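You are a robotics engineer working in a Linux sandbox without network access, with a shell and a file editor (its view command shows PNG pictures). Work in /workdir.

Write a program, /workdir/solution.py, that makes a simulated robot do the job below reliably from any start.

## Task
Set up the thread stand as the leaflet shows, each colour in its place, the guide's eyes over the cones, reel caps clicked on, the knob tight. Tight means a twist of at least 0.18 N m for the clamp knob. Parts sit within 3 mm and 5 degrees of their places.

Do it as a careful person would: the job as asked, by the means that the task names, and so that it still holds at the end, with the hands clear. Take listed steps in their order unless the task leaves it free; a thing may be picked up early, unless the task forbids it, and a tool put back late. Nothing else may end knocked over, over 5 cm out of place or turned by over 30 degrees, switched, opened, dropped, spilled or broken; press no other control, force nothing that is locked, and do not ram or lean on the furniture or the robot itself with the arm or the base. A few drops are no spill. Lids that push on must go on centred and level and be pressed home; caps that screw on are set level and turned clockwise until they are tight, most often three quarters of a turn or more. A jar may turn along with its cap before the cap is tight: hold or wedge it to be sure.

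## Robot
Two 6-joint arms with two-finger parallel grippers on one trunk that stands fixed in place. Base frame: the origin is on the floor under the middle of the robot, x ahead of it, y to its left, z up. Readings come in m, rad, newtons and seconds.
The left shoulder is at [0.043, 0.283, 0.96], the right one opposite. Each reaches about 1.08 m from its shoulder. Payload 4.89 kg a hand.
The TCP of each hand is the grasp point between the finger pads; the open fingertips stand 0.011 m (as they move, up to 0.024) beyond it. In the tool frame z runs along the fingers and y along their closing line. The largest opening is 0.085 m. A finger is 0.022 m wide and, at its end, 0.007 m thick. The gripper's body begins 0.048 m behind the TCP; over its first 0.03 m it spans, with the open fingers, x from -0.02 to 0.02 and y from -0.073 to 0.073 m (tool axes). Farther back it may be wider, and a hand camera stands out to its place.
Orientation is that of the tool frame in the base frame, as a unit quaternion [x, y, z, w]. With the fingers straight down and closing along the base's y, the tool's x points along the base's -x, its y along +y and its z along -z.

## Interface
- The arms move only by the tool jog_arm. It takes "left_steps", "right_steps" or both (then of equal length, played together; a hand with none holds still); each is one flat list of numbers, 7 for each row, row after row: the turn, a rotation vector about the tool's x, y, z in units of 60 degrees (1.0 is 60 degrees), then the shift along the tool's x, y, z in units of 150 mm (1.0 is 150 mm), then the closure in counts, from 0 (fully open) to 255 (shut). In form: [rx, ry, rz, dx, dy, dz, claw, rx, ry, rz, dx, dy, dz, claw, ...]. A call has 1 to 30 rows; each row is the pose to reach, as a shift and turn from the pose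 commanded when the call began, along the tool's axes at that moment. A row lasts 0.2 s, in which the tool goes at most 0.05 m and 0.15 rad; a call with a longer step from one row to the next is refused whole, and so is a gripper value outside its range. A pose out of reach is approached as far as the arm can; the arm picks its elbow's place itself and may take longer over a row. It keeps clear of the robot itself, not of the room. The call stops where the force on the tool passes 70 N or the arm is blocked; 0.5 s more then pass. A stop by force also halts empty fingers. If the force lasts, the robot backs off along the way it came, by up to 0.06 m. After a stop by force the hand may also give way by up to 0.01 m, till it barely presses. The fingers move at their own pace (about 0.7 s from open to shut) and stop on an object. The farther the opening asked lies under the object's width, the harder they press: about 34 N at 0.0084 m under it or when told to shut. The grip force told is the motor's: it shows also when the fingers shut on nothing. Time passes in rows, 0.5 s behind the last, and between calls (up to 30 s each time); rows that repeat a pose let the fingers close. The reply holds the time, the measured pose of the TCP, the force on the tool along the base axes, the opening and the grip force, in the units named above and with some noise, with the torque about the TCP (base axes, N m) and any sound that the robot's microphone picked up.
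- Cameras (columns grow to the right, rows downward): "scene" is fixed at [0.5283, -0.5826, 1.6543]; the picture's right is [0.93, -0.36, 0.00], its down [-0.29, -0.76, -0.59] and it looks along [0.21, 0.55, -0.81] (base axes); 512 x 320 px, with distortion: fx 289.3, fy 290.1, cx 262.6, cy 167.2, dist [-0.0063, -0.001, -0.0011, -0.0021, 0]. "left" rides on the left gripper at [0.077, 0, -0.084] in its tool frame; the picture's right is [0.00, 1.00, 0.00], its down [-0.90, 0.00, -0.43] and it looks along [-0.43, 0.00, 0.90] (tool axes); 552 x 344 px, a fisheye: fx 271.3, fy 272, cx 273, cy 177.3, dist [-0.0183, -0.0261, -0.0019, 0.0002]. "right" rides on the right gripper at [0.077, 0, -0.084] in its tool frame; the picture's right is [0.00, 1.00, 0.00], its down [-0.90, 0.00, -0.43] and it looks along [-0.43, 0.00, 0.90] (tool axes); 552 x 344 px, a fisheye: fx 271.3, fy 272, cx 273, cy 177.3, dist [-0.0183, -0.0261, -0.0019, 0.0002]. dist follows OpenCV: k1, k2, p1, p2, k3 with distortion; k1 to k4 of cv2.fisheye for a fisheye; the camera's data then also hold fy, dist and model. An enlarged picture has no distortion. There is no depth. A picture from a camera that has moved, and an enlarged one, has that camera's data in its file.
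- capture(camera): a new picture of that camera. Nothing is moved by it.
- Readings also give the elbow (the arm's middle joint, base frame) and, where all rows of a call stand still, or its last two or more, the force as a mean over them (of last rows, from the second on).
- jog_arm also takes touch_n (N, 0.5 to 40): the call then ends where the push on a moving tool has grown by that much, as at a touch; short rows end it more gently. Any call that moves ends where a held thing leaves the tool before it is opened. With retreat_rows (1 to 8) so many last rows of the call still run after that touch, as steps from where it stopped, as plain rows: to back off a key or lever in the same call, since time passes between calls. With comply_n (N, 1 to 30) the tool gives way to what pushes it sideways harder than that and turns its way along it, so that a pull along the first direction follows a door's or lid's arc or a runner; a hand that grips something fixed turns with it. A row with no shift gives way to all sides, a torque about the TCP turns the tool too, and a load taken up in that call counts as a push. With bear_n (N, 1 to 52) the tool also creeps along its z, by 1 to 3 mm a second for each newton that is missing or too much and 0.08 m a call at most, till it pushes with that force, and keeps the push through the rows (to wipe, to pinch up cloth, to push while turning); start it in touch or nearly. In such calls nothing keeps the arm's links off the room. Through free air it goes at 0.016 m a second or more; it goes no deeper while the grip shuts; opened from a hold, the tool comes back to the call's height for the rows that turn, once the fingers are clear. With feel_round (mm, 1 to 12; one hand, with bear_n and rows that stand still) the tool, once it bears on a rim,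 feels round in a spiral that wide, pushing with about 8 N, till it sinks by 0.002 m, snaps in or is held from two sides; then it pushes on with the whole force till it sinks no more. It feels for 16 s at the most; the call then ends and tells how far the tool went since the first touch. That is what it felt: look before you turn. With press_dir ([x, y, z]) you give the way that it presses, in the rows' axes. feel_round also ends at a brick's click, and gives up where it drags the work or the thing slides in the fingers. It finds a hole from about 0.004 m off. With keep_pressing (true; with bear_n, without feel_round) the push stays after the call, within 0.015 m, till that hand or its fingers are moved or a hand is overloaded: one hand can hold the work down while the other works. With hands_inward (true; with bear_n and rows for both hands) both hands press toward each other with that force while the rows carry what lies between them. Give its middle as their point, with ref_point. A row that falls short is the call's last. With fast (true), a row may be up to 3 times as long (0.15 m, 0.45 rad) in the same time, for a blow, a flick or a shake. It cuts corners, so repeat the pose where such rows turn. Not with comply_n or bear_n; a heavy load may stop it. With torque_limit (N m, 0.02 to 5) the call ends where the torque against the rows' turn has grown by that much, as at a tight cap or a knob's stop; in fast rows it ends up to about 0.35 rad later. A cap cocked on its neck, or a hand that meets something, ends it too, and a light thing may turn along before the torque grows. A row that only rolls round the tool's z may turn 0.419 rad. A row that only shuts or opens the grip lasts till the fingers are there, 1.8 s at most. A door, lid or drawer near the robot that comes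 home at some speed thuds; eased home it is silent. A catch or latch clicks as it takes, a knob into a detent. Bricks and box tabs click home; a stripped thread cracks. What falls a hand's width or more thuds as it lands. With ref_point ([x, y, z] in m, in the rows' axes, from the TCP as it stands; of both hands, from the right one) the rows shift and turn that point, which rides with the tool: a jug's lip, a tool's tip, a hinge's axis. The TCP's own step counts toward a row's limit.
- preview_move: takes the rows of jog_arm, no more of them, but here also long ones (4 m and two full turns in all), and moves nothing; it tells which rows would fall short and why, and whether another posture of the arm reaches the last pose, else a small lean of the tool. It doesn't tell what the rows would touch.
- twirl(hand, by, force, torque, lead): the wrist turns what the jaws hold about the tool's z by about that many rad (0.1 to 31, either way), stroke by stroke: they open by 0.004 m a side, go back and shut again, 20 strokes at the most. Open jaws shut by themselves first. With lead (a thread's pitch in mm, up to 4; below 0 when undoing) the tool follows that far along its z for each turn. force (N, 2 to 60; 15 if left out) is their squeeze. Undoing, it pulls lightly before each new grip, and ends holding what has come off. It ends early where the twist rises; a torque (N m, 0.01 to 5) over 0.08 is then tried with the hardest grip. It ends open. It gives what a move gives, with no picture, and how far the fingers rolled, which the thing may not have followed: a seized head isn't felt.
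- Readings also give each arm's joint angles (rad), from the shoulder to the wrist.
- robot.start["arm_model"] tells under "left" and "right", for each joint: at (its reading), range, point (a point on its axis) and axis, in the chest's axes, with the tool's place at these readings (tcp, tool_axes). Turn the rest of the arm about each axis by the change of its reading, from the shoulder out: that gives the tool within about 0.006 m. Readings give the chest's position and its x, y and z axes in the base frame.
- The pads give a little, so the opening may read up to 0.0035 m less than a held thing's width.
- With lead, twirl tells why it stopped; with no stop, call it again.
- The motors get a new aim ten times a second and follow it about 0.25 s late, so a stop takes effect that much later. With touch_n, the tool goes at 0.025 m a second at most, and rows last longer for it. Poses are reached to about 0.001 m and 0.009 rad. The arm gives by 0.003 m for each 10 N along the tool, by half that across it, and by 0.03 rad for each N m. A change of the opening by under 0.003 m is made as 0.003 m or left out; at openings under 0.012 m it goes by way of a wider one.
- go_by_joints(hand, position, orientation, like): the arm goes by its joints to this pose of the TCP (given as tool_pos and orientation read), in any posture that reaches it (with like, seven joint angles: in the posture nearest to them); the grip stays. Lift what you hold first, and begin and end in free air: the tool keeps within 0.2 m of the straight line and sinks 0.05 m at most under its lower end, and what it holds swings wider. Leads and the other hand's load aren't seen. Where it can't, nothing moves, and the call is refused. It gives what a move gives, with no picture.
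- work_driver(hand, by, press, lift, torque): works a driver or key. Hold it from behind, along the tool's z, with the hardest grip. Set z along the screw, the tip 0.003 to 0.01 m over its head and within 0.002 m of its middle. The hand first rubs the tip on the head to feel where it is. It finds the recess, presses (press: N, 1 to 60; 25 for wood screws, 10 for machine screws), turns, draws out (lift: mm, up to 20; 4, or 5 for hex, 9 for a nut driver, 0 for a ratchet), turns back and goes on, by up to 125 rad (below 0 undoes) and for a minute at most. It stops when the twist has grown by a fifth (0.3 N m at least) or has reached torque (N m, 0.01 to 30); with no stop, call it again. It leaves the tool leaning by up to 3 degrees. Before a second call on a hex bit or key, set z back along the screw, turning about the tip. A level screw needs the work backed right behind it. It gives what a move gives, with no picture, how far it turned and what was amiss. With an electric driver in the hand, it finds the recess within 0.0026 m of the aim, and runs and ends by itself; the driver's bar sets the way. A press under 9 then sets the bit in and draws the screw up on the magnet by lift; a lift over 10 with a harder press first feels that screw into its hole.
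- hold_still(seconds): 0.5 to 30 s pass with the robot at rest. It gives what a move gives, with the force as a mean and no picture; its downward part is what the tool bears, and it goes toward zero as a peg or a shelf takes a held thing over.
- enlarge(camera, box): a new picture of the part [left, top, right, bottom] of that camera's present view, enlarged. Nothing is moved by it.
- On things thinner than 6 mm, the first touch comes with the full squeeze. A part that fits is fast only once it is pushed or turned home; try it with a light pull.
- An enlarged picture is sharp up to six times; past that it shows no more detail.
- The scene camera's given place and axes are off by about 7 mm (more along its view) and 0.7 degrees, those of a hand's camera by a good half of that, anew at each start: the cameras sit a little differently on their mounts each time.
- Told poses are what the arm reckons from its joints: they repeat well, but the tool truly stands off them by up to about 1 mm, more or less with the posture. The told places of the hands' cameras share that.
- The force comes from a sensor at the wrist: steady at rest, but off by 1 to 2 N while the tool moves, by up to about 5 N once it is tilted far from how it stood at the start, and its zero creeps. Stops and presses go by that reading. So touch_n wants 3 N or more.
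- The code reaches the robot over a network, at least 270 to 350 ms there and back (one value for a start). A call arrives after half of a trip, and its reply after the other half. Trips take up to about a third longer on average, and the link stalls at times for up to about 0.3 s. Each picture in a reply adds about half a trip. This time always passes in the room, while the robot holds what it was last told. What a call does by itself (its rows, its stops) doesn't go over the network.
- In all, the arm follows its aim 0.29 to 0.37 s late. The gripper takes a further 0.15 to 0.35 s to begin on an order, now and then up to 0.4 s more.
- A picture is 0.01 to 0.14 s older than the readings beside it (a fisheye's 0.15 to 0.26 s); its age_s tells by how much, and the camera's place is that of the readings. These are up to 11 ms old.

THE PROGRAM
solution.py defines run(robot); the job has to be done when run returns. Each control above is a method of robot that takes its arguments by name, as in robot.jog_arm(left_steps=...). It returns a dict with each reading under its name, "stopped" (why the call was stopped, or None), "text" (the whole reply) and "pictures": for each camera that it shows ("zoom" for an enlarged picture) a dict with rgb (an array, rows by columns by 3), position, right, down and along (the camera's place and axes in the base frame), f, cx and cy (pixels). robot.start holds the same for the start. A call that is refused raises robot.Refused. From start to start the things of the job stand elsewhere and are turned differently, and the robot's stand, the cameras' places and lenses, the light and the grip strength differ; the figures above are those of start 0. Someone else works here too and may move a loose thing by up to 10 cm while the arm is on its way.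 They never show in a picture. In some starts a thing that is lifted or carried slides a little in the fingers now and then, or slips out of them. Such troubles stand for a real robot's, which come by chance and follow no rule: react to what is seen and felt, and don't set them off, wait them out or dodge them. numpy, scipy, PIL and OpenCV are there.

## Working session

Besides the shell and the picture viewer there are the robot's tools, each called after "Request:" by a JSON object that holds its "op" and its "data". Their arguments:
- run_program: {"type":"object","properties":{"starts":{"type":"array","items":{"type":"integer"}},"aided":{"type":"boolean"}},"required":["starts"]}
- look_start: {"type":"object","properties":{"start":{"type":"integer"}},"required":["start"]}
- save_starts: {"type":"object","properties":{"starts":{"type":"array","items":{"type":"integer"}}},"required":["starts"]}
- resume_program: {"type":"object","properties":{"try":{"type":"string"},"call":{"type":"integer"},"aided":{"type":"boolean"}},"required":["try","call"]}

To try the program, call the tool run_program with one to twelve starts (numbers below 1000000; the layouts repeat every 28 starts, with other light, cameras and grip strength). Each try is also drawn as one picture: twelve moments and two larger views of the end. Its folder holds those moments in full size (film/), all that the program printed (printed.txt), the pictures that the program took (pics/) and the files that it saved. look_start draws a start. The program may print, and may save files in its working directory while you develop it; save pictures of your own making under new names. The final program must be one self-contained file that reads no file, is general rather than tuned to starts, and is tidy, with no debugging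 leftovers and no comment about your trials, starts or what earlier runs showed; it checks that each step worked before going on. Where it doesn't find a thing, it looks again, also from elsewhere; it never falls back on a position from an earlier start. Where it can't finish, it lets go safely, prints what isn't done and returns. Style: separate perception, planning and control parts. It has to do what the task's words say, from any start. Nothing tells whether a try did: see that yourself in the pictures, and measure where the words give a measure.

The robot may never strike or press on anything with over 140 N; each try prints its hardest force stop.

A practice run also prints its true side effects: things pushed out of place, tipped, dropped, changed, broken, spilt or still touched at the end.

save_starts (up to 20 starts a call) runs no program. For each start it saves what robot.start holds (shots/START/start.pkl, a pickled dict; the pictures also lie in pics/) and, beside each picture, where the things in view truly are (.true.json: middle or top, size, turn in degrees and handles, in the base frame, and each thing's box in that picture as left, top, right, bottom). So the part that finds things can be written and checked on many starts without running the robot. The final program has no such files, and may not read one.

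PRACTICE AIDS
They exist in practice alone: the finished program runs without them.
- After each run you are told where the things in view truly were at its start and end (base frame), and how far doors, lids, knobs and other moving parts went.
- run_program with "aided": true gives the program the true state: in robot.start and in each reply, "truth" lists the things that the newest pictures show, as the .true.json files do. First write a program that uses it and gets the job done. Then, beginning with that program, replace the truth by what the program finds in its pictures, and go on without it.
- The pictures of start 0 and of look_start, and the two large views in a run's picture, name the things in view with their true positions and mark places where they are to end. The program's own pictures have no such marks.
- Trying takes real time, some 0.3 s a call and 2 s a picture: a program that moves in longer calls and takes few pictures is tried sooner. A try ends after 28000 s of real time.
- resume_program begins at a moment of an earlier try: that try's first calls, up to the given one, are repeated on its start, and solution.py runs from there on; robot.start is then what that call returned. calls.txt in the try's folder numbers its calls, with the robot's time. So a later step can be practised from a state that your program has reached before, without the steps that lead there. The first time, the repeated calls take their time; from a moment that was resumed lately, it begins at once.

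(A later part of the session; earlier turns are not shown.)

```bash
cd /workdir; sed -n 1,300p dev/b_perception.py
```

```text
# ======================================================================================
# Perception
# ======================================================================================

TABLE_HEIGHT = 0.74
WOOD = np.float32([0.62, 0.472, 0.35])  # the table's colour, which sets the white balance
COLOURS = {  # spans of hue (degrees), saturation and value
    "wood": ((15, 38), (0.28, 0.65), (0.2, 9)), "tan": ((31, 44), (0.28, 0.58), (0.42, 9)),
    "teal": ((160, 200), (0.25, 1), (0.2, 9)), "pink": ((315, 346), (0.26, 1), (0.3, 9)),
    "red": ((347, 372), (0.5, 1), (0.2, 9)), "yellow": ((40, 62), (0.58, 1), (0.3, 9)),
    "blue": ((208, 242), (0.42, 1), (0.2, 9)), "green": ((100, 156), (0.22, 1), (0.12, 9)),
    "purple": ((250, 302), (0.22, 1), (0.12, 9)),
    "white": ((0, 360), (0, 0.2), (0.47, 9)), "black": ((0, 360), (0, 0.27), (0, 0.42)),
}


class View:
    """An enlarged (pinhole) picture from a hand's camera."""

    def __init__(self, picture, tool, opening, mount, load=None):
        axes = np.column_stack([picture[key] for key in ("right", "down", "along")])
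        u, _, vt = np.linalg.svd(axes)
        self.told = Pose(picture["position"], u @ vt)
        self.tool, self.opening, self.mount, self.load = tool, opening, mount, load
        self.f, self.centre = picture["f"], np.array([picture["cx"], picture["cy"]])
        self.rgb = np.asarray(picture["rgb"], np.float32) / 255
        self.size = np.array(self.rgb.shape[1::-1])
        self._slopes, self._colours, self._hand_mask = {}, None, (None, None)

    @property
    def camera(self):
        """Where the camera truly is: the told pose, corrected by the error of its mount."""
        return self.told * Pose(self.mount[:3], turn(self.mount[3:]))

    def project(self, points, camera=None):
        local = (camera or self.camera).local(points)
        return self.f * local[..., :2] / np.maximum(local[..., 2:], 1e-3) + self.centre

    def contains(self, pixels, margin):
        return ((pixels >= margin) & (pixels < self.size - margin)).all(axis=-1)

    def pixel_size(self, point):
        return max(self.camera.local(point)[2], 0.03) / self.f

    def sample(self, image, pixels):
        """Values of an image at pixels (rows by columns by 2); zero outside of it."""
        pixels = np.clip(pixels, -9, 9999).astype(np.float32)
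        return cv2.remap(image, pixels[..., 0], pixels[..., 1], cv2.INTER_LINEAR)

    def slopes(self, blur):
        """Colour gradients along the columns and along the rows."""
        if blur not in self._slopes:
            lab = cv2.cvtColor(self.rgb, cv2.COLOR_RGB2Lab) * np.float32([1, 1.5, 1.5])
            lab = cv2.GaussianBlur(lab, (0, 0), blur)
            self._slopes[blur] = [cv2.Sobel(lab, -1, *order, scale=blur / 8) for order in ((1, 0), (0, 1))]
        return self._slopes[blur]

    def edge_strength(self, pixels, normals, blur):
        """Colour change across an edge; pixels is points by trials by 2, normals points by 2."""
        across = sum(self.sample(slope, pixels) * normals[:, i, None, None].astype(np.float32)
                     for i, slope in enumerate(self.slopes(blur)))
        return np.linalg.norm(across, axis=-1)

    def colour(self, name):
        """1 where the picture shows that colour."""
        if self._colours is None:
            rgb = cv2.GaussianBlur(self.rgb, (0, 0), 0.8)
            hue, saturation, value = cv2.split(cv2.cvtColor(rgb, cv2.COLOR_RGB2HSV))
            wooden = (hue > 10) & (hue < 45) & (saturation > 0.25) & (value > 0.2)
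            if wooden.mean() > 0.04:
                rgb = rgb * (WOOD / np.median(rgb[wooden], axis=0))
            self._colours = cv2.split(cv2.cvtColor(rgb, cv2.COLOR_RGB2HSV))
        hue, saturation, value = self._colours
        hues, saturations, values = COLOURS[name]
        return np.float32(((hue - hues[0]) % 360 <= hues[1] - hues[0])
                          & (saturation >= saturations[0]) & (saturation <= saturations[1])
                          & (value >= values[0]) & (value <= values[1]))

    def blank_out(self, mask, points):
        """Clears the mask where the convex hull of the points shows."""
        points = points[self.camera.local(points)[:, 2] > 0.002]
        if len(points) > 2:
            pixels = np.clip(self.project(points), -20000, 20000)
            cv2.fillConvexPoly(mask, cv2.convexHull(pixels.astype(np.int32)), 0)

    def open_to_view(self):
        """1 where the robot's own hand, and the load that is to be overlooked, are not in the way."""
        key = self.mount.tobytes()
        if self._hand_mask[0] != key:
            margin = 0.0015 if self.mount.any() else 0.007
            mask = np.ones(self.rgb.shape[:2], np.uint8)
            for brick in finger_bricks(self.opening) + [PALM]:
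                self.blank_out(mask, self.tool.apply(brick.corners(margin)))
            if self.load:
                self.blank_out(mask, (self.tool * self.load.pose).apply(BOUNDS[self.load.kind].corners(0.005)))
            self._hand_mask = (key, mask.astype(np.float32))
        return self._hand_mask[1]

    def unexplained(self, things, margin):
        """1 where neither the hand nor, within so many pixels, one of the things shows."""
        mask = np.uint8(self.open_to_view())
        for thing in things:
            for solid in SHAPES[thing.kind]:
                self.blank_out(mask, thing.pose.apply(solid.skin()))
        return np.float32(cv2.erode(mask, np.ones((2 * margin + 1, 2 * margin + 1))))

    def sees(self, points, things):
        """Which points are in the picture and hidden neither by the hand nor by the things."""
        camera = self.camera
        pixels = self.project(points, camera)
        seen = self.contains(pixels, 5) & (self.sample(self.open_to_view(), pixels[None])[0] > 0.99)
        if seen.any():
            reach = np.r_[np.arange(0.0015, 0.03, 0.0015), np.arange(0.03, 0.26, 0.004)]
            rays = points[seen, None] + reach[:, None] * unit(camera.p - points[seen])[:, None]
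            free = np.ones(len(rays), bool)
            for thing in things:
                radius = np.linalg.norm(BOUNDS[thing.kind].half)
                if np.linalg.norm(rays[::3, ::6] - thing.middle, axis=-1).min() < radius + 0.04:
                    free &= thing.distance(rays, within=0.0).min(axis=1) > -0.0004
            seen[seen] = free
        return seen


class EdgeSet:
    """Points on the edges of one body, in its own frame, as one view shows them."""

    def __init__(self, view, points, directions):
        self.view, self.points, self.directions = view, points, directions
        self.targets = self.normals = self.found = None

    @classmethod
    def of_thing(cls, view, thing, others=()):
        points, directions = thing.edges(view.camera.p)
        seen = view.sees(thing.pose.apply(points), [thing, *others])
        return cls(view, points[seen], directions[seen])

    @classmethod
    def of_fingers(cls, view):
        lines = [line(*(np.array(edge) * [1, side, 1]), 0.0007) for edge in FINGER_EDGES for side in (1, -1)]
        points, directions = (np.vstack(part) for part in zip(*lines))
        seen = view.contains(view.project(view.tool.apply(points)), 16)
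        return cls(view, points[seen], directions[seen])

    def __len__(self):
        return len(self.points)

    def projected(self, pose):
        camera = self.view.camera
        pixels = self.view.project(pose.apply(self.points), camera)
        along = unit(self.view.project(pose.apply(self.points + 1e-4 * self.directions), camera) - pixels)
        return pixels, np.c_[along[:, 1], -along[:, 0]]

    def match(self, pose, reach):
        """Finds the edge nearest to each point, within `reach` pixels across it."""
        pixels, normals = self.projected(pose)
        step = 0.5
        across = np.arange(-reach - step, reach + 1.5 * step, step)
        trials = pixels[:, None] + across[:, None] * normals[:, None]
        along = np.c_[-normals[:, 1], normals[:, 0]][:, None]
        strength = np.mean([self.view.edge_strength(trials + s * along, normals, 1.0)
                            for s in (-1.5, 0, 1.5)], axis=0)
        middle, before, after = strength[:, 1:-1], strength[:, :-2], strength[:, 2:]
        merit = np.where((middle >= before) & (middle > after), np.sqrt(middle), 0)
        best = (merit * np.exp(-0.5 * (across[1:-1] / (0.7 * reach)) ** 2)).argmax(axis=1)
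        rows = np.arange(len(best))
        a, b, c = before[rows, best], middle[rows, best], after[rows, best]
        offset = across[best + 1] + step * np.clip(0.5 * (a - c) / np.minimum(a - 2 * b + c, -1e-6), -1, 1)
        self.targets, self.normals = pixels + offset[:, None] * normals, normals
        self.found = np.where(merit[rows, best] > 0, np.clip((b - 0.7) / 1.5, 0, 1), 0)

    def misfit(self, pose):
        return ((self.view.project(pose.apply(self.points)) - self.targets) * self.normals).sum(axis=1)


def least_squares(misfit, weights, start, spread, scale):
    """Robust Gauss-Newton with a prior of the given spread round zero."""
    x = start.copy()
    free = np.flatnonzero(spread)
    prior = np.diag(spread[free] ** -2.0)
    residual = misfit(x)
    slopes = np.column_stack([(misfit(x + 1e-5 * np.eye(len(x))[i]) - residual) / 1e-5 for i in free])
    for _ in range(6):
        weighted = slopes * (weights / (1 + (residual / scale) ** 2) ** 2)[:, None]
        normal = weighted.T @ slopes + prior
        step = -np.linalg.solve(normal, weighted.T @ residual + prior @ x[free])
        x[free] += step
        residual = residual + slopes @ step
    return x


@dataclass
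class Fit:
    """A fitted pose, the share of its edge points that the pictures bear out, and how many were in view."""
    pose: Pose
    support: float = 0.0
    count: int = 0


def coarse_search(edge_sets, pose, frame, reach, yaws):
    """The shift in the frame's xy plane and the turn about its z that put most edge points on edges."""
    pixel = min(e.view.pixel_size(pose.p) for e in edge_sets)
    step = max(1.5 * pixel, reach / 16)
    axis = np.arange(-np.ceil(reach / step), np.ceil(reach / step) + 1) * step
    shifts = np.array([(x, y, 0) for x in axis for y in axis]) @ frame.R.T
    best = (-1.0, pose)
    for yaw in yaws:
        turned = pose.nudged([0, 0, 0, 0, 0, yaw], frame)
        score = np.zeros(len(shifts))
        for edges in edge_sets:
            view, some = edges.view, slice(None, None, 1 + len(edges) // 130)
            blur = float(np.clip(np.round(0.6 * step / view.pixel_size(pose.p)), 1, 4))
            trials = view.project(turned.apply(edges.points[some])[:, None] + shifts)
            strength = view.edge_strength(trials, edges.projected(turned)[1][some], blur)
            score += (strength / (strength + 2.5)).mean(axis=0) * len(edges)
        score *= 1 - 0.04 * (np.linalg.norm(shifts, axis=1) / reach) ** 2 - 0.04 * (yaw / (max(yaws) or 1)) ** 2
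        if score.max() > best[0]:
            best = (score.max(), turned.shifted(shifts[score.argmax()]))
    return best[1]


def fit_pose(thing, views, others, spread, reach=0.0, yaws=(0.0,), frame=None, squash=0.0):
    """Fits a thing's edges to the views.

    `spread` is the prior for its shifts along and turns about the axes of `frame` (0: fixed), by default a
    level one at its foot; `squash` that for the share by which it is narrower along the frame's z.
    With `reach`, a coarse search over that far and over `yaws` comes first.
    """
    def edges_at(pose):
        trial = Thing(thing.kind, pose)
        sets = [EdgeSet.of_thing(view, trial, [t for t in others if t is not thing]) for view in views]
        return [edges for edges in sets if len(edges) >= 6]

    start, spread, frame = thing.pose, np.append(spread, squash), frame or Pose(thing.pose.p)
    edge_sets = edges_at(start)
    if reach and edge_sets:
        start = coarse_search(edge_sets, start, frame, reach, yaws)
        edge_sets = edges_at(start)
    if not edge_sets:
        return Fit(start)
    change, across = np.zeros(7), frame.R[:, 2] @ start.R

    def shown(x):
        return start.nudged(x[:6], frame) * Pose(R=np.eye(3) - x[6] * np.outer(across, across))

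    def misfit(x):
        return np.concatenate([edges.misfit(shown(x)) for edges in edge_sets])

    for pixels in (7, 4, 3, 2.5):
        for edges in edge_sets:
            edges.match(shown(change), pixels)
        found = np.concatenate([edges.found for edges in edge_sets])
        change = least_squares(misfit, found, change, spread, 0.6 * pixels)
    return Fit(start.nudged(change[:6], frame), (found * (np.abs(misfit(change)) < 1.5)).mean(), len(found))


def base_in_view(base, view, others=()):
    """Where one view alone puts the base, even if the camera's mount is not known yet."""
    return fit_pose(base, [view], others, [0.01] * 5 + [0.03], 0.022, np.arange(-2, 3) * 1.5 * DEG)


def calibrate(base, views, mounts, others=()):
    """Fits the base's pose and the errors of the cameras' mounts together; gives the support.

    The base, seen from afar, tells how each camera is turned; the open fingertips tell where it sits.
    """
    start = base.pose
    spread = np.r_[0.02, 0.02, 0.0006, 0, 0, 0.1, np.tile([0.005] * 3 + [0.007] * 3, len(mounts))]
    x = np.concatenate([np.zeros(6), *mounts])

    def misfit(values):
        for i, mount in enumerate(mounts):
            mount[:] = values[6 + 6 * i:12 + 6 * i]
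        base.pose = start.nudged(values[:6], Pose(start.p))
        return np.concatenate([edges.misfit(base.pose) for edges in outlines]
                              + [edges.misfit(edges.view.tool) for edges in fingers])

    def adjust(scale):
        found = np.concatenate([edges.found for edges in outlines + fingers])
        values = least_squares(misfit, found, x, spread, scale)
        return values, (found * (np.abs(misfit(values)) < 1.5)).mean()

    outlines, fingers = [], []
    for view in views:
        fit = base_in_view(base, view)
        edges = EdgeSet.of_thing(view, Thing("base", fit.pose), others)
        if fit.support > 0.4 and len(edges) > 30:
            edges.match(fit.pose, 2.5)
            outlines.append(edges)
    if len(outlines) < 2:
        return 0.0
    for scale in (30, 10, 3):
        x, support = adjust(scale)
    outlines = [edges for edges in (EdgeSet.of_thing(view, base, others) for view in views) if len(edges) > 30]
    for pixels in (24, 12, 6, 3, 2):
        fingers = [EdgeSet.of_fingers(view) for view in views]
        for edges in fingers:
            edges.match(edges.view.tool, pixels)
        for edges in outlines:
```

```bash
cd /workdir; sed -n 301,570p dev/b_perception.py
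```

```text
            edges.match(base.pose, min(pixels, 4))
        x, support = adjust(0.6 * pixels)
    return support


# How each kind shows from above: its colour, the height and the half sizes of that patch.
PATCHES = {
    "base": ("teal", PLATE_TOP, (0.14, 0.078)), "leaflet": ("white", 0.0, (0.21, 0.025)),
    "block": ("tan", 0.028, (0.04, 0.035)), "guide": ("white", 0.012, (0.105, 0.01)),
    "holder": ("white", 0.004, 0.028), "cushion": ("pink", 0.027, 0.018),
    "cap": ("black", 0.004, 0.014), "knob": ("black", 0.018, 0.014),
    **{f"{colour} cone": (colour, 0.04, 0.026) for colour in CONE_COLOURS},
    **{f"{colour} reel": (colour, 0.015, 0.012) for colour in REEL_COLOURS},
}
CELL = 0.004
GRID = np.stack(np.meshgrid(np.arange(0.35, 1.4, CELL), np.arange(-0.85, 0.85, CELL), indexing="ij"), axis=-1)
LYING_FLAT = [0.01, 0.01, 0.0007, 0, 0, 0.1]


def map_of(colour, height, views, known=()):
    """The table seen from above: in what share of the views a cell, at that height, has the colour."""
    cells = np.dstack([GRID, np.full(GRID.shape[:2], TABLE_HEIGHT + height)])
    votes = voters = 0
    for view in views:
        pixels, free = view.project(cells), view.unexplained(known, 2) if known else view.open_to_view()
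        votes = votes + view.sample(view.colour(colour) * free, pixels)
        voters = voters + view.sample(free, pixels)
    return votes / np.maximum(voters, 1)


def table_top(views):
    """1 in the cells of the table's top."""
    wooden = cv2.morphologyEx(np.uint8(map_of("wood", 0, views) > 0.45), cv2.MORPH_OPEN, np.ones((5, 5)))
    top = np.zeros(wooden.shape, np.float32)
    if wooden.any():
        cv2.fillConvexPoly(top, cv2.convexHull(cv2.findNonZero(wooden)), 1)
    return top


def patch_kernel(half, yaw, border=0.012):
    """Rewards the colour within the patch and, less so, its absence round it."""
    cells = int((np.linalg.norm(half) + 1.5 * border) / CELL) + 1
    axis = np.arange(-cells, cells + 1) * CELL
    points = np.stack(np.meshgrid(axis, axis, indexing="ij"), axis=-1) @ yaw_turn(yaw)[:2, :2]
    outside = box_distance(np.abs(points) - half) if np.ndim(half) else np.linalg.norm(points, axis=-1) - half
    patch, round_it = outside < 0, (outside > 0.002) & (outside < border)
    return np.float32(patch / patch.sum() - 0.6 * round_it / round_it.sum())


def candidates(kind, views, region, count):
    """Rough poses at which the kind's patch of colour shows, best first, with their scores."""
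    colour, height, half = PATCHES[kind]
    shown = map_of(colour, height, views) * region
    yaws = np.arange(-180, 0, 4) * DEG if np.ndim(half) else [0.0]
    scores = np.array([cv2.filter2D(shown, -1, patch_kernel(half, yaw), borderType=cv2.BORDER_CONSTANT)
                       for yaw in yaws])
    best = scores.max(axis=0)
    for _ in range(count):
        cell = np.unravel_index(best.argmax(), best.shape)
        if best[cell] < 0.15:
            return
        pose = Pose([*GRID[cell], TABLE_HEIGHT], yaw_turn(yaws[scores[:, cell[0], cell[1]].argmax()]))
        if kind == "leaflet":
            pose = pose * Pose([0, -half[1], 0.002], turn([np.pi / 2 - LEAFLET_LEAN, 0, 0]))
        yield pose, float(best[cell])
        best[np.linalg.norm(GRID - GRID[cell], axis=-1) < max(np.min(half), 0.022)] = 0


def settle(kind, pose, views, others, reach=0.012):
    """Fits a thing that stands on the table near a rough pose, trying each way round."""
    if not np.ndim(PATCHES[kind][2]):
        return fit_pose(Thing(kind, pose), views, others, LYING_FLAT[:5] + [0], reach)
    ways = {"base": (0, 180), "guide": (0, 180), "block": (0, 90)}.get(kind, (0,))
    sweep = np.linspace(-1, 1, 7) * (15 if kind == "block" else 4.5) * DEG
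    fits = [fit_pose(Thing(kind, Pose(pose.p, yaw_turn(way * DEG) @ pose.R)), views, others, LYING_FLAT,
                     reach, sweep) for way in ways]
    return max(fits, key=lambda fit: fit.support)


EXPECTED = {"leaflet": 1, "base": 1, "block": 1, "mast": 1, "guide": 1, "red cone": 1, "yellow cone": 1,
            "blue cone": 1, "green reel": 1, "purple reel": 1, "holder": 3, "cushion": 1, "knob": 1, "cap": 2}
HOST_SPREADS = {"base": [0.001, 0.001, 0.0007, 0, 0, 0.004], "mast": [0.0007, 0.0007, 0.0005, 0.012, 0.012, 0.02],
                "guide": [0.002, 0.002, 0.001, 0.01, 0.01, 0.03]}


def least_support(kind):
    """What a fit needs to be believed; wooden things stand out little from the table."""
    return {"block": 0.42, "cushion": 0.5, "mast": 0.5}.get(kind, 0.6)


def overlaps(thing, others):
    return any(other.distance(thing.skin()).min() < -0.004 or thing.distance(other.skin()).min() < -0.004
               for other in others if np.linalg.norm(other.pose.p - thing.pose.p) < 0.3)


def find(kind, count, views, known, region):
    """Up to `count` things of that kind on the table, apart from the known things."""
    ranked = []
    for pose, score in candidates(kind, views, region, 12 if kind == "leaflet" else count + 3):
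        fit = settle(kind, pose, views, known, 0.03 if kind == "leaflet" else 0.012)
        if fit.support > least_support(kind) and score > 0.25:
            ranked.append((fit.support + 0.5 * score, Thing(kind, fit.pose)))
    found = []
    for _, thing in sorted(ranked, key=lambda pair: -pair[0]):
        if len(found) < count and not overlaps(thing, known + found):
            found.append(thing)
    return found


def find_base(views, region, former=None, mounted=()):
    """The base, whichever way round; what was mounted on the former one has moved along with it."""
    ranked = []
    for (pose, _), way in itertools.product(candidates("base", views, region, 1), (0, np.pi)):
        base = Thing("base", Pose(pose.p, yaw_turn(way) @ pose.R))
        riders = [Thing(thing.kind, base.pose * former.pose.inverse() * thing.pose) for thing in mounted]
        fits = [base_in_view(base, view, riders) for view in views]
        if former:
            base.pose = max(fits, key=lambda fit: fit.support * fit.count).pose
            base.pose = Pose([*base.pose.p[:2], former.pose.p[2]], yaw_turn(base.pose.yaw))
        ranked.append((sum(fit.support for fit in fits), way, base))
    return max(ranked)[2] if ranked else None


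# How a part that has fallen over shows: its colour, the middle of that along its axis, its height and its area.
FALLEN = {"mast": ("white", 0.1, 0.008, 0.003), "guide": ("white", 0.007, 0.01, 0.004),
          "holder": ("white", 0.016, 0.018, 0.0018), "cushion": ("pink", 0.027, 0.022, 0.0006),
          "cap": ("black", 0.005, 0.008, 0.0004), "knob": ("black", 0.014, 0.012, 0.0005),
          **{f"{colour} cone": (colour, 0.05, 0.028, 0.004) for colour in CONE_COLOURS},
          **{f"{colour} reel": (colour, 0.0275, 0.016, 0.001) for colour in REEL_COLOURS}}


def traces(kind, views, known, region, lost_at):
    """Patches that may be such a part, however it lies, likeliest first: poses whose x runs along them."""
    colour, _, height, area = FALLEN[kind]
    shown = map_of(colour, height, views, [thing for thing in known if thing.kind != "base"]) * region
    count, labels = cv2.connectedComponents(cv2.morphologyEx(np.uint8(shown > 0.55), cv2.MORPH_OPEN, np.ones((2, 2))))
    ranked = []
    for label in range(1, count):
        cells = GRID[labels == label] - CELL / 2
        mismatch = abs(np.log(len(cells) * CELL ** 2 / area))
        if mismatch < 1.7:
            x, y = np.linalg.eigh(np.cov(cells.T))[1][:, 1]
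            pose = Pose([*cells.mean(axis=0), TABLE_HEIGHT + height], yaw_turn(np.arctan2(y, x)))
            ranked.append((mismatch + np.linalg.norm((pose.p - lost_at)[:2]) / 0.2, pose))
    return [pose for _, pose in sorted(ranked, key=lambda pair: pair[0])]


def resting_ways(kind, heading):
    """The ways in which a part may be turned that lies along a heading, or any way if it is not long."""
    long = kind.endswith(("cone", "mast", "guide"))
    yaws = heading + np.arange(0, 360, 180 if long else 20) * DEG
    ways = [yaw_turn(yaw) for yaw in yaws[:{"guide": 2, "mast": 0}.get(kind, 1)]]
    for tilt in RESTING_TILTS.get(kind, ()):
        rolls = (0, np.pi / 2) if kind == "mast" else (0,)
        ways += [yaw_turn(yaw) @ turn([0, tilt * DEG, 0]) @ yaw_turn(roll)
                 for yaw in yaws[:1 if tilt == 180 else None] for roll in rolls]
    return ways


def locate_fallen(kind, trace, views, others):
    """Fits a part at a trace in each way that it may lie, on the table or on the base; gives the best fit."""
    on_base = any(thing.kind == "base" and thing.distance(np.array([[*trace.p[:2], TABLE_HEIGHT + 0.007]]))[0] < 0
                  for thing in others)
    fits = []
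    for axes in resting_ways(kind, trace.yaw):
        thing = Thing(kind, resting(kind, axes, FALLEN[kind][1] * UP, trace.p, TABLE_HEIGHT + on_base * PLATE_TOP))
        turns = kind == "guide" or 0.1 < thing.pose.tilt < 3
        fits.append(fit_pose(thing, views, others, LYING_FLAT[:5] + [0.1 * turns], 0.016,
                             np.arange(-3, 4) * 3 * DEG if turns else (0.0,), Pose(trace.p)))
    note("   ways", sorted([(round(f.support, 2), f.count, round(f.pose.tilt / DEG)) for f in fits])[::-1][:6])  # DEV
    best = max(fits, key=lambda fit: fit.support * fit.count ** 0.15)
    if best.support > 0.85:
        return best
    propped = fit_pose(Thing(kind, best.pose), views, others, [0.005] * 3 + [0.1] * 3, frame=Pose(trace.p))
    return propped if propped.support > best.support + 0.08 else best


def locate_mast(pose, views, others):
    """The mast that stands near a pose; its edges tell which way round it is."""
    fits = [fit_pose(Thing("mast", pose * Pose(R=yaw_turn(way))), views, others,
                     [0.003, 0.003, 0.001, 0.005, 0.005, 0.03], 0.006) for way in (0, np.pi / 2)]
    return fits[1] if fits[1].support > fits[0].support + 0.08 else fits[0]


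def locate_loose(thing, views, others):
    """Fits a thing again that should still be where it was."""
    others = [other for other in others if other is not thing]
    if thing.kind == "mast" and thing.pose.tilt < 0.3:
        return locate_mast(thing.pose, views, others)
    turns = thing.kind in ("base", "block", "guide", "leaflet") or thing.pose.tilt > 0.3
    return fit_pose(thing, views, others, LYING_FLAT[:5] + [0.05 * turns], 0.008)


def locate_held(held, view, others, height_known=False):
    """Fits the thing between the fingers. It may have sunk or, less likely, slid aside or swung on the pads."""
    pads = Pose(view.tool.apply([0, 0, 0.015]), yaw_turn(azimuth_of(view.tool)) @ turn([np.pi / 2, 0, 0]))
    expected, squash = view.tool * held.pose, 0.03 * (held.kind not in PERIODS)

    def fitted(sink, swing, spread, reach=0.0, yaws=(0.0,)):
        thing = Thing(held.kind, expected.nudged([0, -sink, 0, 0, 0, swing], pads))
        return fit_pose(thing, [view], others, [*spread[:2], 0.0005, 0.006, 0.006, spread[2]], reach, yaws, pads, squash)

    def merit(fit):
        slide = pads.inverse() * fit.pose * expected.inverse() * pads
        aside, upward, _ = slide.p
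        return (fit.support - abs(aside) / 0.05 - abs(slide.yaw) / (140 * DEG)
                - (abs(upward) / 0.03 if height_known or upward > 0 else min(-upward / 0.15, 0.07)))

    firm = fitted(0.0, 0.0, (0.0007, 0.0005, 0.008))
    if merit(firm) > 0.9:
        return firm
    in_the_fingers = Thing(held.kind, expected).skin()[:, 2].max() - pads.p[2] + 0.011
    fits = [fitted(sink, 0.0, (0.0004, 0.0015, 0.004))
            for sink in np.arange(0.0025, np.clip(in_the_fingers, 0.011, 0.034), 0.0025)]
    fits += [fitted(0.0, swing * DEG, (0.0015, 0.003, 0.03), 0.009, np.array([-2, 0, 2]) * DEG)
             for swing in (-12, -6, 0, 6, 12) if firm.count >= 28]
    moved = max(fits, key=merit)
    return moved if merit(moved) > merit(firm) + 0.04 else firm


def slide_along_sight(pose, tool, height):
    """A pose moved along the camera's line of sight, where a picture tells least, till it is that much higher."""
    sight = pose.p - tool.apply(CAMERA_PLACE)
    return pose.shifted(sight * np.sign(height) * max(abs(height) - 0.001, 0) / sight[2])


def locate_seated(thing, rise, views, others):
    """Fits a part that should be on its seat, but may be stuck up to `rise` over it."""
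    spread = [0.0008, 0.0008, 0.003, 0.02, 0.02, 0.03 * (thing.kind in HOST_SPREADS)]
    best = fit_pose(thing, views, others, spread)
    if best.support < 0.8:
        for height in np.arange(0.002, rise + 0.004, 0.004):
            fit = fit_pose(Thing(thing.kind, thing.pose.raised(height)), views, others, spread, 0.002)
            best = fit if fit.support > best.support + 0.05 else best
    return best


def strangers(view, things, place, top, radius=0.13):
    """The area of the largest coloured patch on the table near a place that no known thing accounts for."""
    unexplained = view.unexplained(things, int(0.008 / view.pixel_size(place)))
    coloured = np.max([view.colour(name) for name in COLOURS if name not in ("wood", "tan", "black")], axis=0)
    cells = view.project(np.dstack([GRID, np.full(top.shape, TABLE_HEIGHT)]))
    near = (np.linalg.norm(GRID - place[:2], axis=-1) < radius) * cv2.erode(top, np.ones((9, 9)))
    patches = np.uint8(view.sample(coloured * unexplained, cells) * near > 0.5)
    count, _, sizes, _ = cv2.connectedComponentsWithStats(patches)
    return sizes[1:, cv2.CC_STAT_AREA].max() * CELL ** 2 if count > 1 else 0.0


# Where the leaflet's drawings show the cones and the reels, pin by pin, and how large a spot is read.
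CONE_DRAWINGS = [([(0.133, 0.222), (0.152, 0.219), (0.170, 0.216)], (0.004, 0.010)),
                 ([(-0.047, 0.046), (-0.024, 0.042), (-0.002, 0.038)], (0.004, 0.009)),
                 ([(0.086, 0.050), (0.126, 0.050), (0.165, 0.050)], (0.011, 0.011))]
REEL_DRAWINGS = [([(-0.161, 0.136), (-0.140, 0.134)], (0.006, 0.008))]


def read_colours(leaflet, views, colours, drawings):
    """The colours in the order of their pins, or None if the pictures leave doubt."""
    spot = np.stack(np.meshgrid(np.linspace(-1, 1, 9), np.linspace(-1, 1, 9), [0.0]), axis=-1)[:, :, 0]
    shares = np.zeros((len(colours), len(colours)))
    for view, (places, half) in itertools.product(views, drawings):
        for pin, place in enumerate(places):
            pixels = view.project(leaflet.pose.apply(spot * (*half, 0) + (*place, 0)))
            for i, colour in enumerate(colours):
                shares[pin, i] += view.sample(view.colour(colour) * view.open_to_view(), pixels).mean()
    orders = sorted((-shares[range(len(colours)), order].sum(), order)
                    for order in itertools.permutations(range(len(colours))))
    note("leaflet", shares.round(2).tolist())  # DEV
    return [colours[i] for i in orders[0][1]] if orders[1][0] - orders[0][0] > 0.3 else None
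```

```bash
cd /workdir; sed -n 1,300p dev/c_planning.py
```

```text
# ======================================================================================
# Planning
# ======================================================================================

ARM_AXIS, SHOULDER_HEIGHT = np.array([0.06, 0.42]), 0.96
UPPER_ARM, FOREARM, WRIST_ASIDE, WRIST_LINK, TOOL_LENGTH = 0.425, 0.392, 0.134, 0.1, 0.242
ROLL_LIMIT = 2.95
WIDE_SPARE, NARROW_SPARE = 0.016, 0.008  # how much wider than a part the fingers open
LIFT, HOVER = 0.04, 0.016  # how far a part is lifted at first, and how far over its host it is looked at


class Posture:
    """The arm's shape for a tool pose: the reach that it has to spare, its wrist's roll, its links."""

    def __init__(self, hand, tool):
        side, along = SIDE[hand], tool.R[:, 2]
        shoulder = np.array([ARM_AXIS[0], side * ARM_AXIS[1], SHOULDER_HEIGHT])
        wrist = tool.p - TOOL_LENGTH * along
        x, y, _ = wrist - shoulder
        self.heading = np.arctan2(y, x) + side * np.arcsin(WRIST_ASIDE / max(np.hypot(x, y), 0.2))
        outward, aside = yaw_turn(self.heading).T[:2]
        link = unit(np.cross(along, aside))
        joint = wrist - WRIST_LINK * link
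        out, high = (joint - shoulder) @ outward, joint[2] - shoulder[2]
        span = np.hypot(out, high)
        self.spare = min(UPPER_ARM + FOREARM - span, span - 0.22)
        self.roll = np.arctan2(tool.R[:, 0] @ np.cross(along, link), -tool.R[:, 0] @ link)
        cosine = (span ** 2 + UPPER_ARM ** 2 - FOREARM ** 2) / (2 * span * UPPER_ARM)
        rise = np.arctan2(high, out) + np.arccos(np.clip(cosine, -1, 1))
        elbow = shoulder + UPPER_ARM * (np.cos(rise) * outward + np.sin(rise) * UP)
        forearm_end = joint + side * WRIST_ASIDE * aside
        self.links = [(tool.p - 0.14 * along, wrist - 0.015 * along, 0.042), (wrist, joint - 0.015 * link, 0.047),
                      (joint, forearm_end + side * 0.01 * aside, 0.055), (forearm_end, elbow, 0.052)]

    def holds(self, spare):
        return self.spare >= spare and abs(self.roll) <= ROLL_LIMIT


class Body:
    """The hand at one opening, with what it holds (a thing whose pose is in the tool frame)."""

    def __init__(self, hand, opening, held=None):
        bricks = finger_bricks(opening) + HAND_BODY
        self.hand, self.held = hand, held
        self.centres = np.array([brick.centre for brick in bricks])
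        self.halves = np.array([brick.half for brick in bricks])
        self.corners = np.vstack([brick.corners() for brick in bricks])

    def room(self, tool, points, posture=None):
        """The gap between the hand, the arm and the load on one side and points on the other."""
        local = tool.local(points)
        gaps = [0.05]
        near = local[(np.abs(local - [0.02, 0, -0.05]) < 0.125).all(axis=1)]
        if len(near):
            gaps.append(box_distance(np.abs(near[:, None] - self.centres) - self.halves).min())
        for start, end, radius in (posture or Posture(self.hand, tool)).links:
            low = min(start[2], end[2]) - radius
            gaps.append(low - TABLE_HEIGHT)
            high = points[points[:, 2] > low - 0.05]
            if len(high):
                share = np.clip((high - start) @ (end - start) / ((end - start) ** 2).sum(), 0, 1)
                gaps.append(np.linalg.norm(high - start - share[:, None] * (end - start), axis=1).min() - radius)
        if self.held and len(points):
            gaps.append(self.held.distance(local).min())
        return min(gaps)

    def depth(self, tool):
        """How far the lowest point of the hand or its load hangs under the TCP."""
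        points = np.vstack([self.corners, self.held.skin()]) if self.held else self.corners
        return -(points @ tool.R[2]).min()


def skin_of(things):
    return np.vstack([np.zeros((0, 3))] + [thing.skin() for thing in things])


def skin_and_shade(things):
    """The skin, and the space under what hangs high: the hand cannot come straight down there."""
    points = skin_of(things)
    high = skin_of(thing for thing in things if thing.pose.p[2] > TABLE_HEIGHT + 0.15)[::3]
    return np.vstack([points] + [high - depth * UP for depth in np.arange(0.025, 0.19, 0.025)])


@dataclass(frozen=True)
class Grip:
    """Where a part is held. The tool's axis crosses the part's at `crossing`; the tips stay over `floor`."""
    width: float
    floor: float
    crossing: float
    azimuths: tuple = None
    offset: float = 0.0
    cost: float = 0.0
    spare: float = WIDE_SPARE

    @property
    def point(self):
        return np.array([self.offset, 0, self.crossing])

    @property
    def to_take(self):
        return self.width + self.spare

    @property
    def to_leave(self):
        return self.width + NARROW_SPARE

    def narrowed(self):
        """The same grip for a crowded place."""
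        return replace(self, spare=NARROW_SPARE, cost=self.cost + 5)

    def tool(self, azimuth, lean):
        """The tool's pose in the part's frame."""
        axes = tool_axes(azimuth, lean)
        beyond = (self.crossing - self.floor - PAD_HALF_WIDTH * abs(np.sin(lean))) / np.cos(lean)
        return Pose(self.point + (beyond - fingertip(self.width)) * axes[:, 2], axes)


ACROSS_Y, ACROSS_X = (0, np.pi), (np.pi / 2, -np.pi / 2)
GRIPS = {
    "mast": [Grip(0.010, 0.148, 0.168, ACROSS_Y), Grip(0.016, 0.148, 0.168, ACROSS_X, cost=0.3)],
    "holder": [Grip(0.022, 0.0365, 0.047)],
    **{f"{colour} cone": [Grip(0.024, 0.098, 0.109)] for colour in CONE_COLOURS},
    **{f"{colour} reel": [Grip(0.030, 0.035, 0.048)] for colour in REEL_COLOURS},
    "cap": [Grip(0.015, 0.0037, 0.014)],
    "cushion": [Grip(0.040, 0.010, 0.021)],
    "guide": [Grip(0.018, 0.002, 0.013, ACROSS_Y, offset, cost=(offset / 0.03) ** 2)
              for offset in (0.018, -0.018, 0.04, -0.04, 0.065, -0.065)],
    "knob": [Grip(0.028, 0.010, 0.021)],
}
KNOB_GRIP = Grip(0.028, 0.012, 0.023)  # while it is screwed down, from its seat
PERIODS = {"mast": np.pi, "guide": 2 * np.pi}  # the turn after which a part that is not round is the same again
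# How far under its host's top a part has to get to be on it; a cap is pressed on from the top.
BITES = {"cushion": 0.0035, "knob": 0.002, "cap": -0.004}
AZIMUTHS = np.arange(0, 360, 10) * DEG
LEANS = sorted(np.arange(-55, 56, 5) * DEG, key=abs)


@dataclass
class Station:
    """A way to stand at a part: the tool's pose in the part's frame and what it costs."""
    cost: float
    tool: Pose


def station(body, part, tool_in_part, rise, points, to_beat=np.inf):
    """Judges one tool pose at a part, from which the hand must be able to go up by `rise`."""
    tool = part.pose * tool_in_part
    low, high = Posture(body.hand, tool), Posture(body.hand, tool.raised(rise))
    spare = min(low.spare, high.spare)
    if not (low.holds(0.012) and high.holds(0.012)):
        return None
    cost = (max(0.04 - spare, 0) / 0.02) ** 2 + 0.1 * (low.roll / np.pi) ** 2 + 4 * max(abs(low.roll) - 2.7, 0)
    if cost >= to_beat:
        return None
    lowest = tool.p[2] - body.depth(tool)
    room = body.room(tool, points[points[:, 2] > lowest - 0.001], low)
    if room < 0.002 or body.room(tool, part.skin(), low) < 0.0003 or lowest < TABLE_HEIGHT:
        return None
    cost += (max(0.018 - room, 0) / 0.007) ** 2
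    return Station(cost, tool_in_part) if cost < to_beat else None


def best_station(body, part, tools, rise, points):
    best = None
    for tool in tools:
        best = station(body, part, tool, rise, points, best.cost if best else np.inf) or best
    return best


def foot_sight(tool_in_part):
    """The angle, from the fingers' way toward the camera's side, at which the camera sees the part's foot."""
    x, _, z = tool_in_part.inverse().p - CAMERA_PLACE
    return np.arctan2(x, z)


@dataclass(eq=False)
class Place:
    """Where a part goes: its foot's pose on a host (None: the table), and how far over that it meets the host."""
    kind: str
    host: str
    seat: Pose
    rise: float = 0.0

    def pose(self, things):
        hosts = [thing for thing in things if thing.kind == self.host]
        return hosts[0].pose * self.seat if hosts else self.seat

    @property
    def hover(self):
        """How high over its seat a part arrives; the mast can sink far in the fingers on its way."""
        return self.rise + HOVER + 0.02 * (self.kind == "mast")


def assembly_places(cones, reels):
    """The leaflet's steps in their order."""
    def on_base(kind, at, seat, entry):
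        return Place(kind, "base", Pose([*at, seat]), entry - seat)

    return ([on_base("mast", SOCKET, PLATE_TOP, SOCKET_TOP)]
            + [on_base("holder", pin, PLATE_TOP, CONE_PIN_TOP) for pin in CONE_PINS]
            + [on_base(f"{colour} cone", pin, PLATE_TOP + HOLDER_FLANGE, CONE_PIN_TOP)
               for colour, pin in zip(cones, CONE_PINS)]
            + [on_base(f"{colour} reel", pin, PLATE_TOP, REEL_PIN_TOP) for colour, pin in zip(reels, REEL_PINS)]
            + [on_base("cap", pin, PLATE_TOP + REEL_TOP, REEL_PIN_TOP) for pin in REEL_PINS]
            + [on_base("cushion", RING, PLATE_TOP, RING_TOP),
               Place("guide", "mast", Pose(MAST_SHOULDER * UP), MAST_LENGTH - MAST_SHOULDER),
               Place("knob", "guide", Pose(GUIDE_TOP * UP), MAST_LENGTH - MAST_SHOULDER - GUIDE_TOP)])


@dataclass
class Plan:
    """How a part is taken and set down; it is let go `drop` over its place and slides down the rest."""
    cost: float
    part: Thing
    place: Place
    hand: str
    grip: Grip
    take: Pose
    put: Pose
    drop: float

    @property
    def turning(self):
        """Whether a toppled part is only turned over on the table."""
        return self.part.toppled and not self.place.host


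def cheapest(plans):
    return min(filter(None, plans), key=lambda plan: plan.cost, default=None)


def ways_round(kind, tool_in_part):
    """The tool poses, in the part's frame, that hold it alike."""
    yaws = np.arange(0, 6, PERIODS[kind]) if kind in PERIODS else AZIMUTHS
    return [Pose(R=yaw_turn(yaw)) * tool_in_part for yaw in yaws]


def plan_put(hand, grip, tool_in_part, place, drop, things, points):
    """The best way round in which to set down a part that is held so."""
    goal = Thing(place.kind, place.pose(things).raised(drop))
    return best_station(Body(hand, grip.to_leave), goal, ways_round(place.kind, tool_in_part),
                        place.rise - drop + HOVER, points)


def plan_transfer(part, place, things, drop=0.0):
    """The cheapest way to bring a part to a place in one grip."""
    points = skin_and_shade([thing for thing in things if thing is not part])
    best = None
    for crowded, lean, grip, hand in itertools.product((False, True), LEANS, GRIPS[part.kind], HANDS):
        grip = grip.narrowed() if crowded else grip
        cost = grip.cost + (lean / (28 * DEG)) ** 2 + drop / 0.0075
        if (best and cost >= best.cost) or foot_sight(grip.tool(0, lean)) > 7 * DEG:
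            continue
        for azimuth in grip.azimuths or (0,):
            tool = grip.tool(azimuth, lean)
            put = plan_put(hand, grip, tool, place, drop, things, points)
            take = put and best_station(Body(hand, grip.to_take), part,
                                        [tool] if grip.azimuths else ways_round(part.kind, tool), LIFT, points)
            if take:
                best = cheapest([best, Plan(cost + take.cost + put.cost, part, place, hand, grip,
                                            take.tool, put.tool, drop)])
    return best


def free_spots(part, things, top, count=4):
    """Places on the table, near the part and within reach of both arms, with room for the hand round them."""
    free = cv2.erode(top, np.ones((21, 21) if part.toppled else (3, 3)))
    points = skin_of(thing for thing in things if thing is not part)
    cells = np.clip(np.round((points[:, :2] - GRID[0, 0]) / CELL).astype(int), 0, np.array(top.shape) - 1)
    free[cells[:, 0], cells[:, 1]] = 0
    radius = BOUNDS[part.kind].half[:2 + part.toppled].max()
    room = CELL * cv2.distanceTransform(np.uint8(free), cv2.DIST_L2, 5) - radius
    reach = np.hypot(GRID[..., 0] - ARM_AXIS[0], np.abs(GRID[..., 1]) + ARM_AXIS[1])
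    cost = (20 * np.maximum(0.06 - room, 0) + 10 * np.maximum(reach - 0.82, 0)
            + np.linalg.norm(GRID - part.pose.p[:2], axis=-1) + np.where(room < 0.02, np.inf, 0))
    for _ in range(count):
        cell = np.unravel_index(cost.argmin(), cost.shape)
        if not np.isfinite(cost[cell]):
            return
        for yaw in np.arange(4 if part.kind == "guide" else 1) * np.pi / 2:
            yield Place(part.kind, None, Pose([*GRID[cell], TABLE_HEIGHT], yaw_turn(yaw)))
        cost[np.linalg.norm(GRID - GRID[cell], axis=-1) < 0.09] = np.inf


# How a toppled part is held, and the tilt (degrees) from which it settles upright when it is let go.
RIGHTING = {"mast": (Grip(0.016, 0, 0.125), 0), "holder": (Grip(0.0225, 0, 0.046), 36),
            "cushion": (Grip(0.040, 0, 0.012), 20), "cap": (Grip(0.028, 0, 0.0015), 40),
            "knob": (Grip(0.028, 0, 0.018), 4),
            **{f"{colour} cone": (Grip(0.050, 0, 0.06), 6) for colour in CONE_COLOURS},
            **{f"{colour} reel": (Grip(0.028, 0, 0.0275), 6) for colour in REEL_COLOURS}}


# Further grips for a part that lies awkwardly: across it at other places, and from end to end.
OTHER_GRIPS = {"holder": [Grip(0.056, 0, 0.002)],
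               **{f"{colour} cone": [Grip(0.055, 0, 0.03), Grip(0.045, 0, 0.08)] for colour in CONE_COLOURS},
               **{f"{colour} reel": [Grip(0.03, 0, 0.008), Grip(0.03, 0, 0.047)] for colour in REEL_COLOURS}}
LENGTHS = {"holder": 0.05, "cushion": 0.037, "knob": 0.024, **{f"{colour} reel": 0.055 for colour in REEL_COLOURS}}
```

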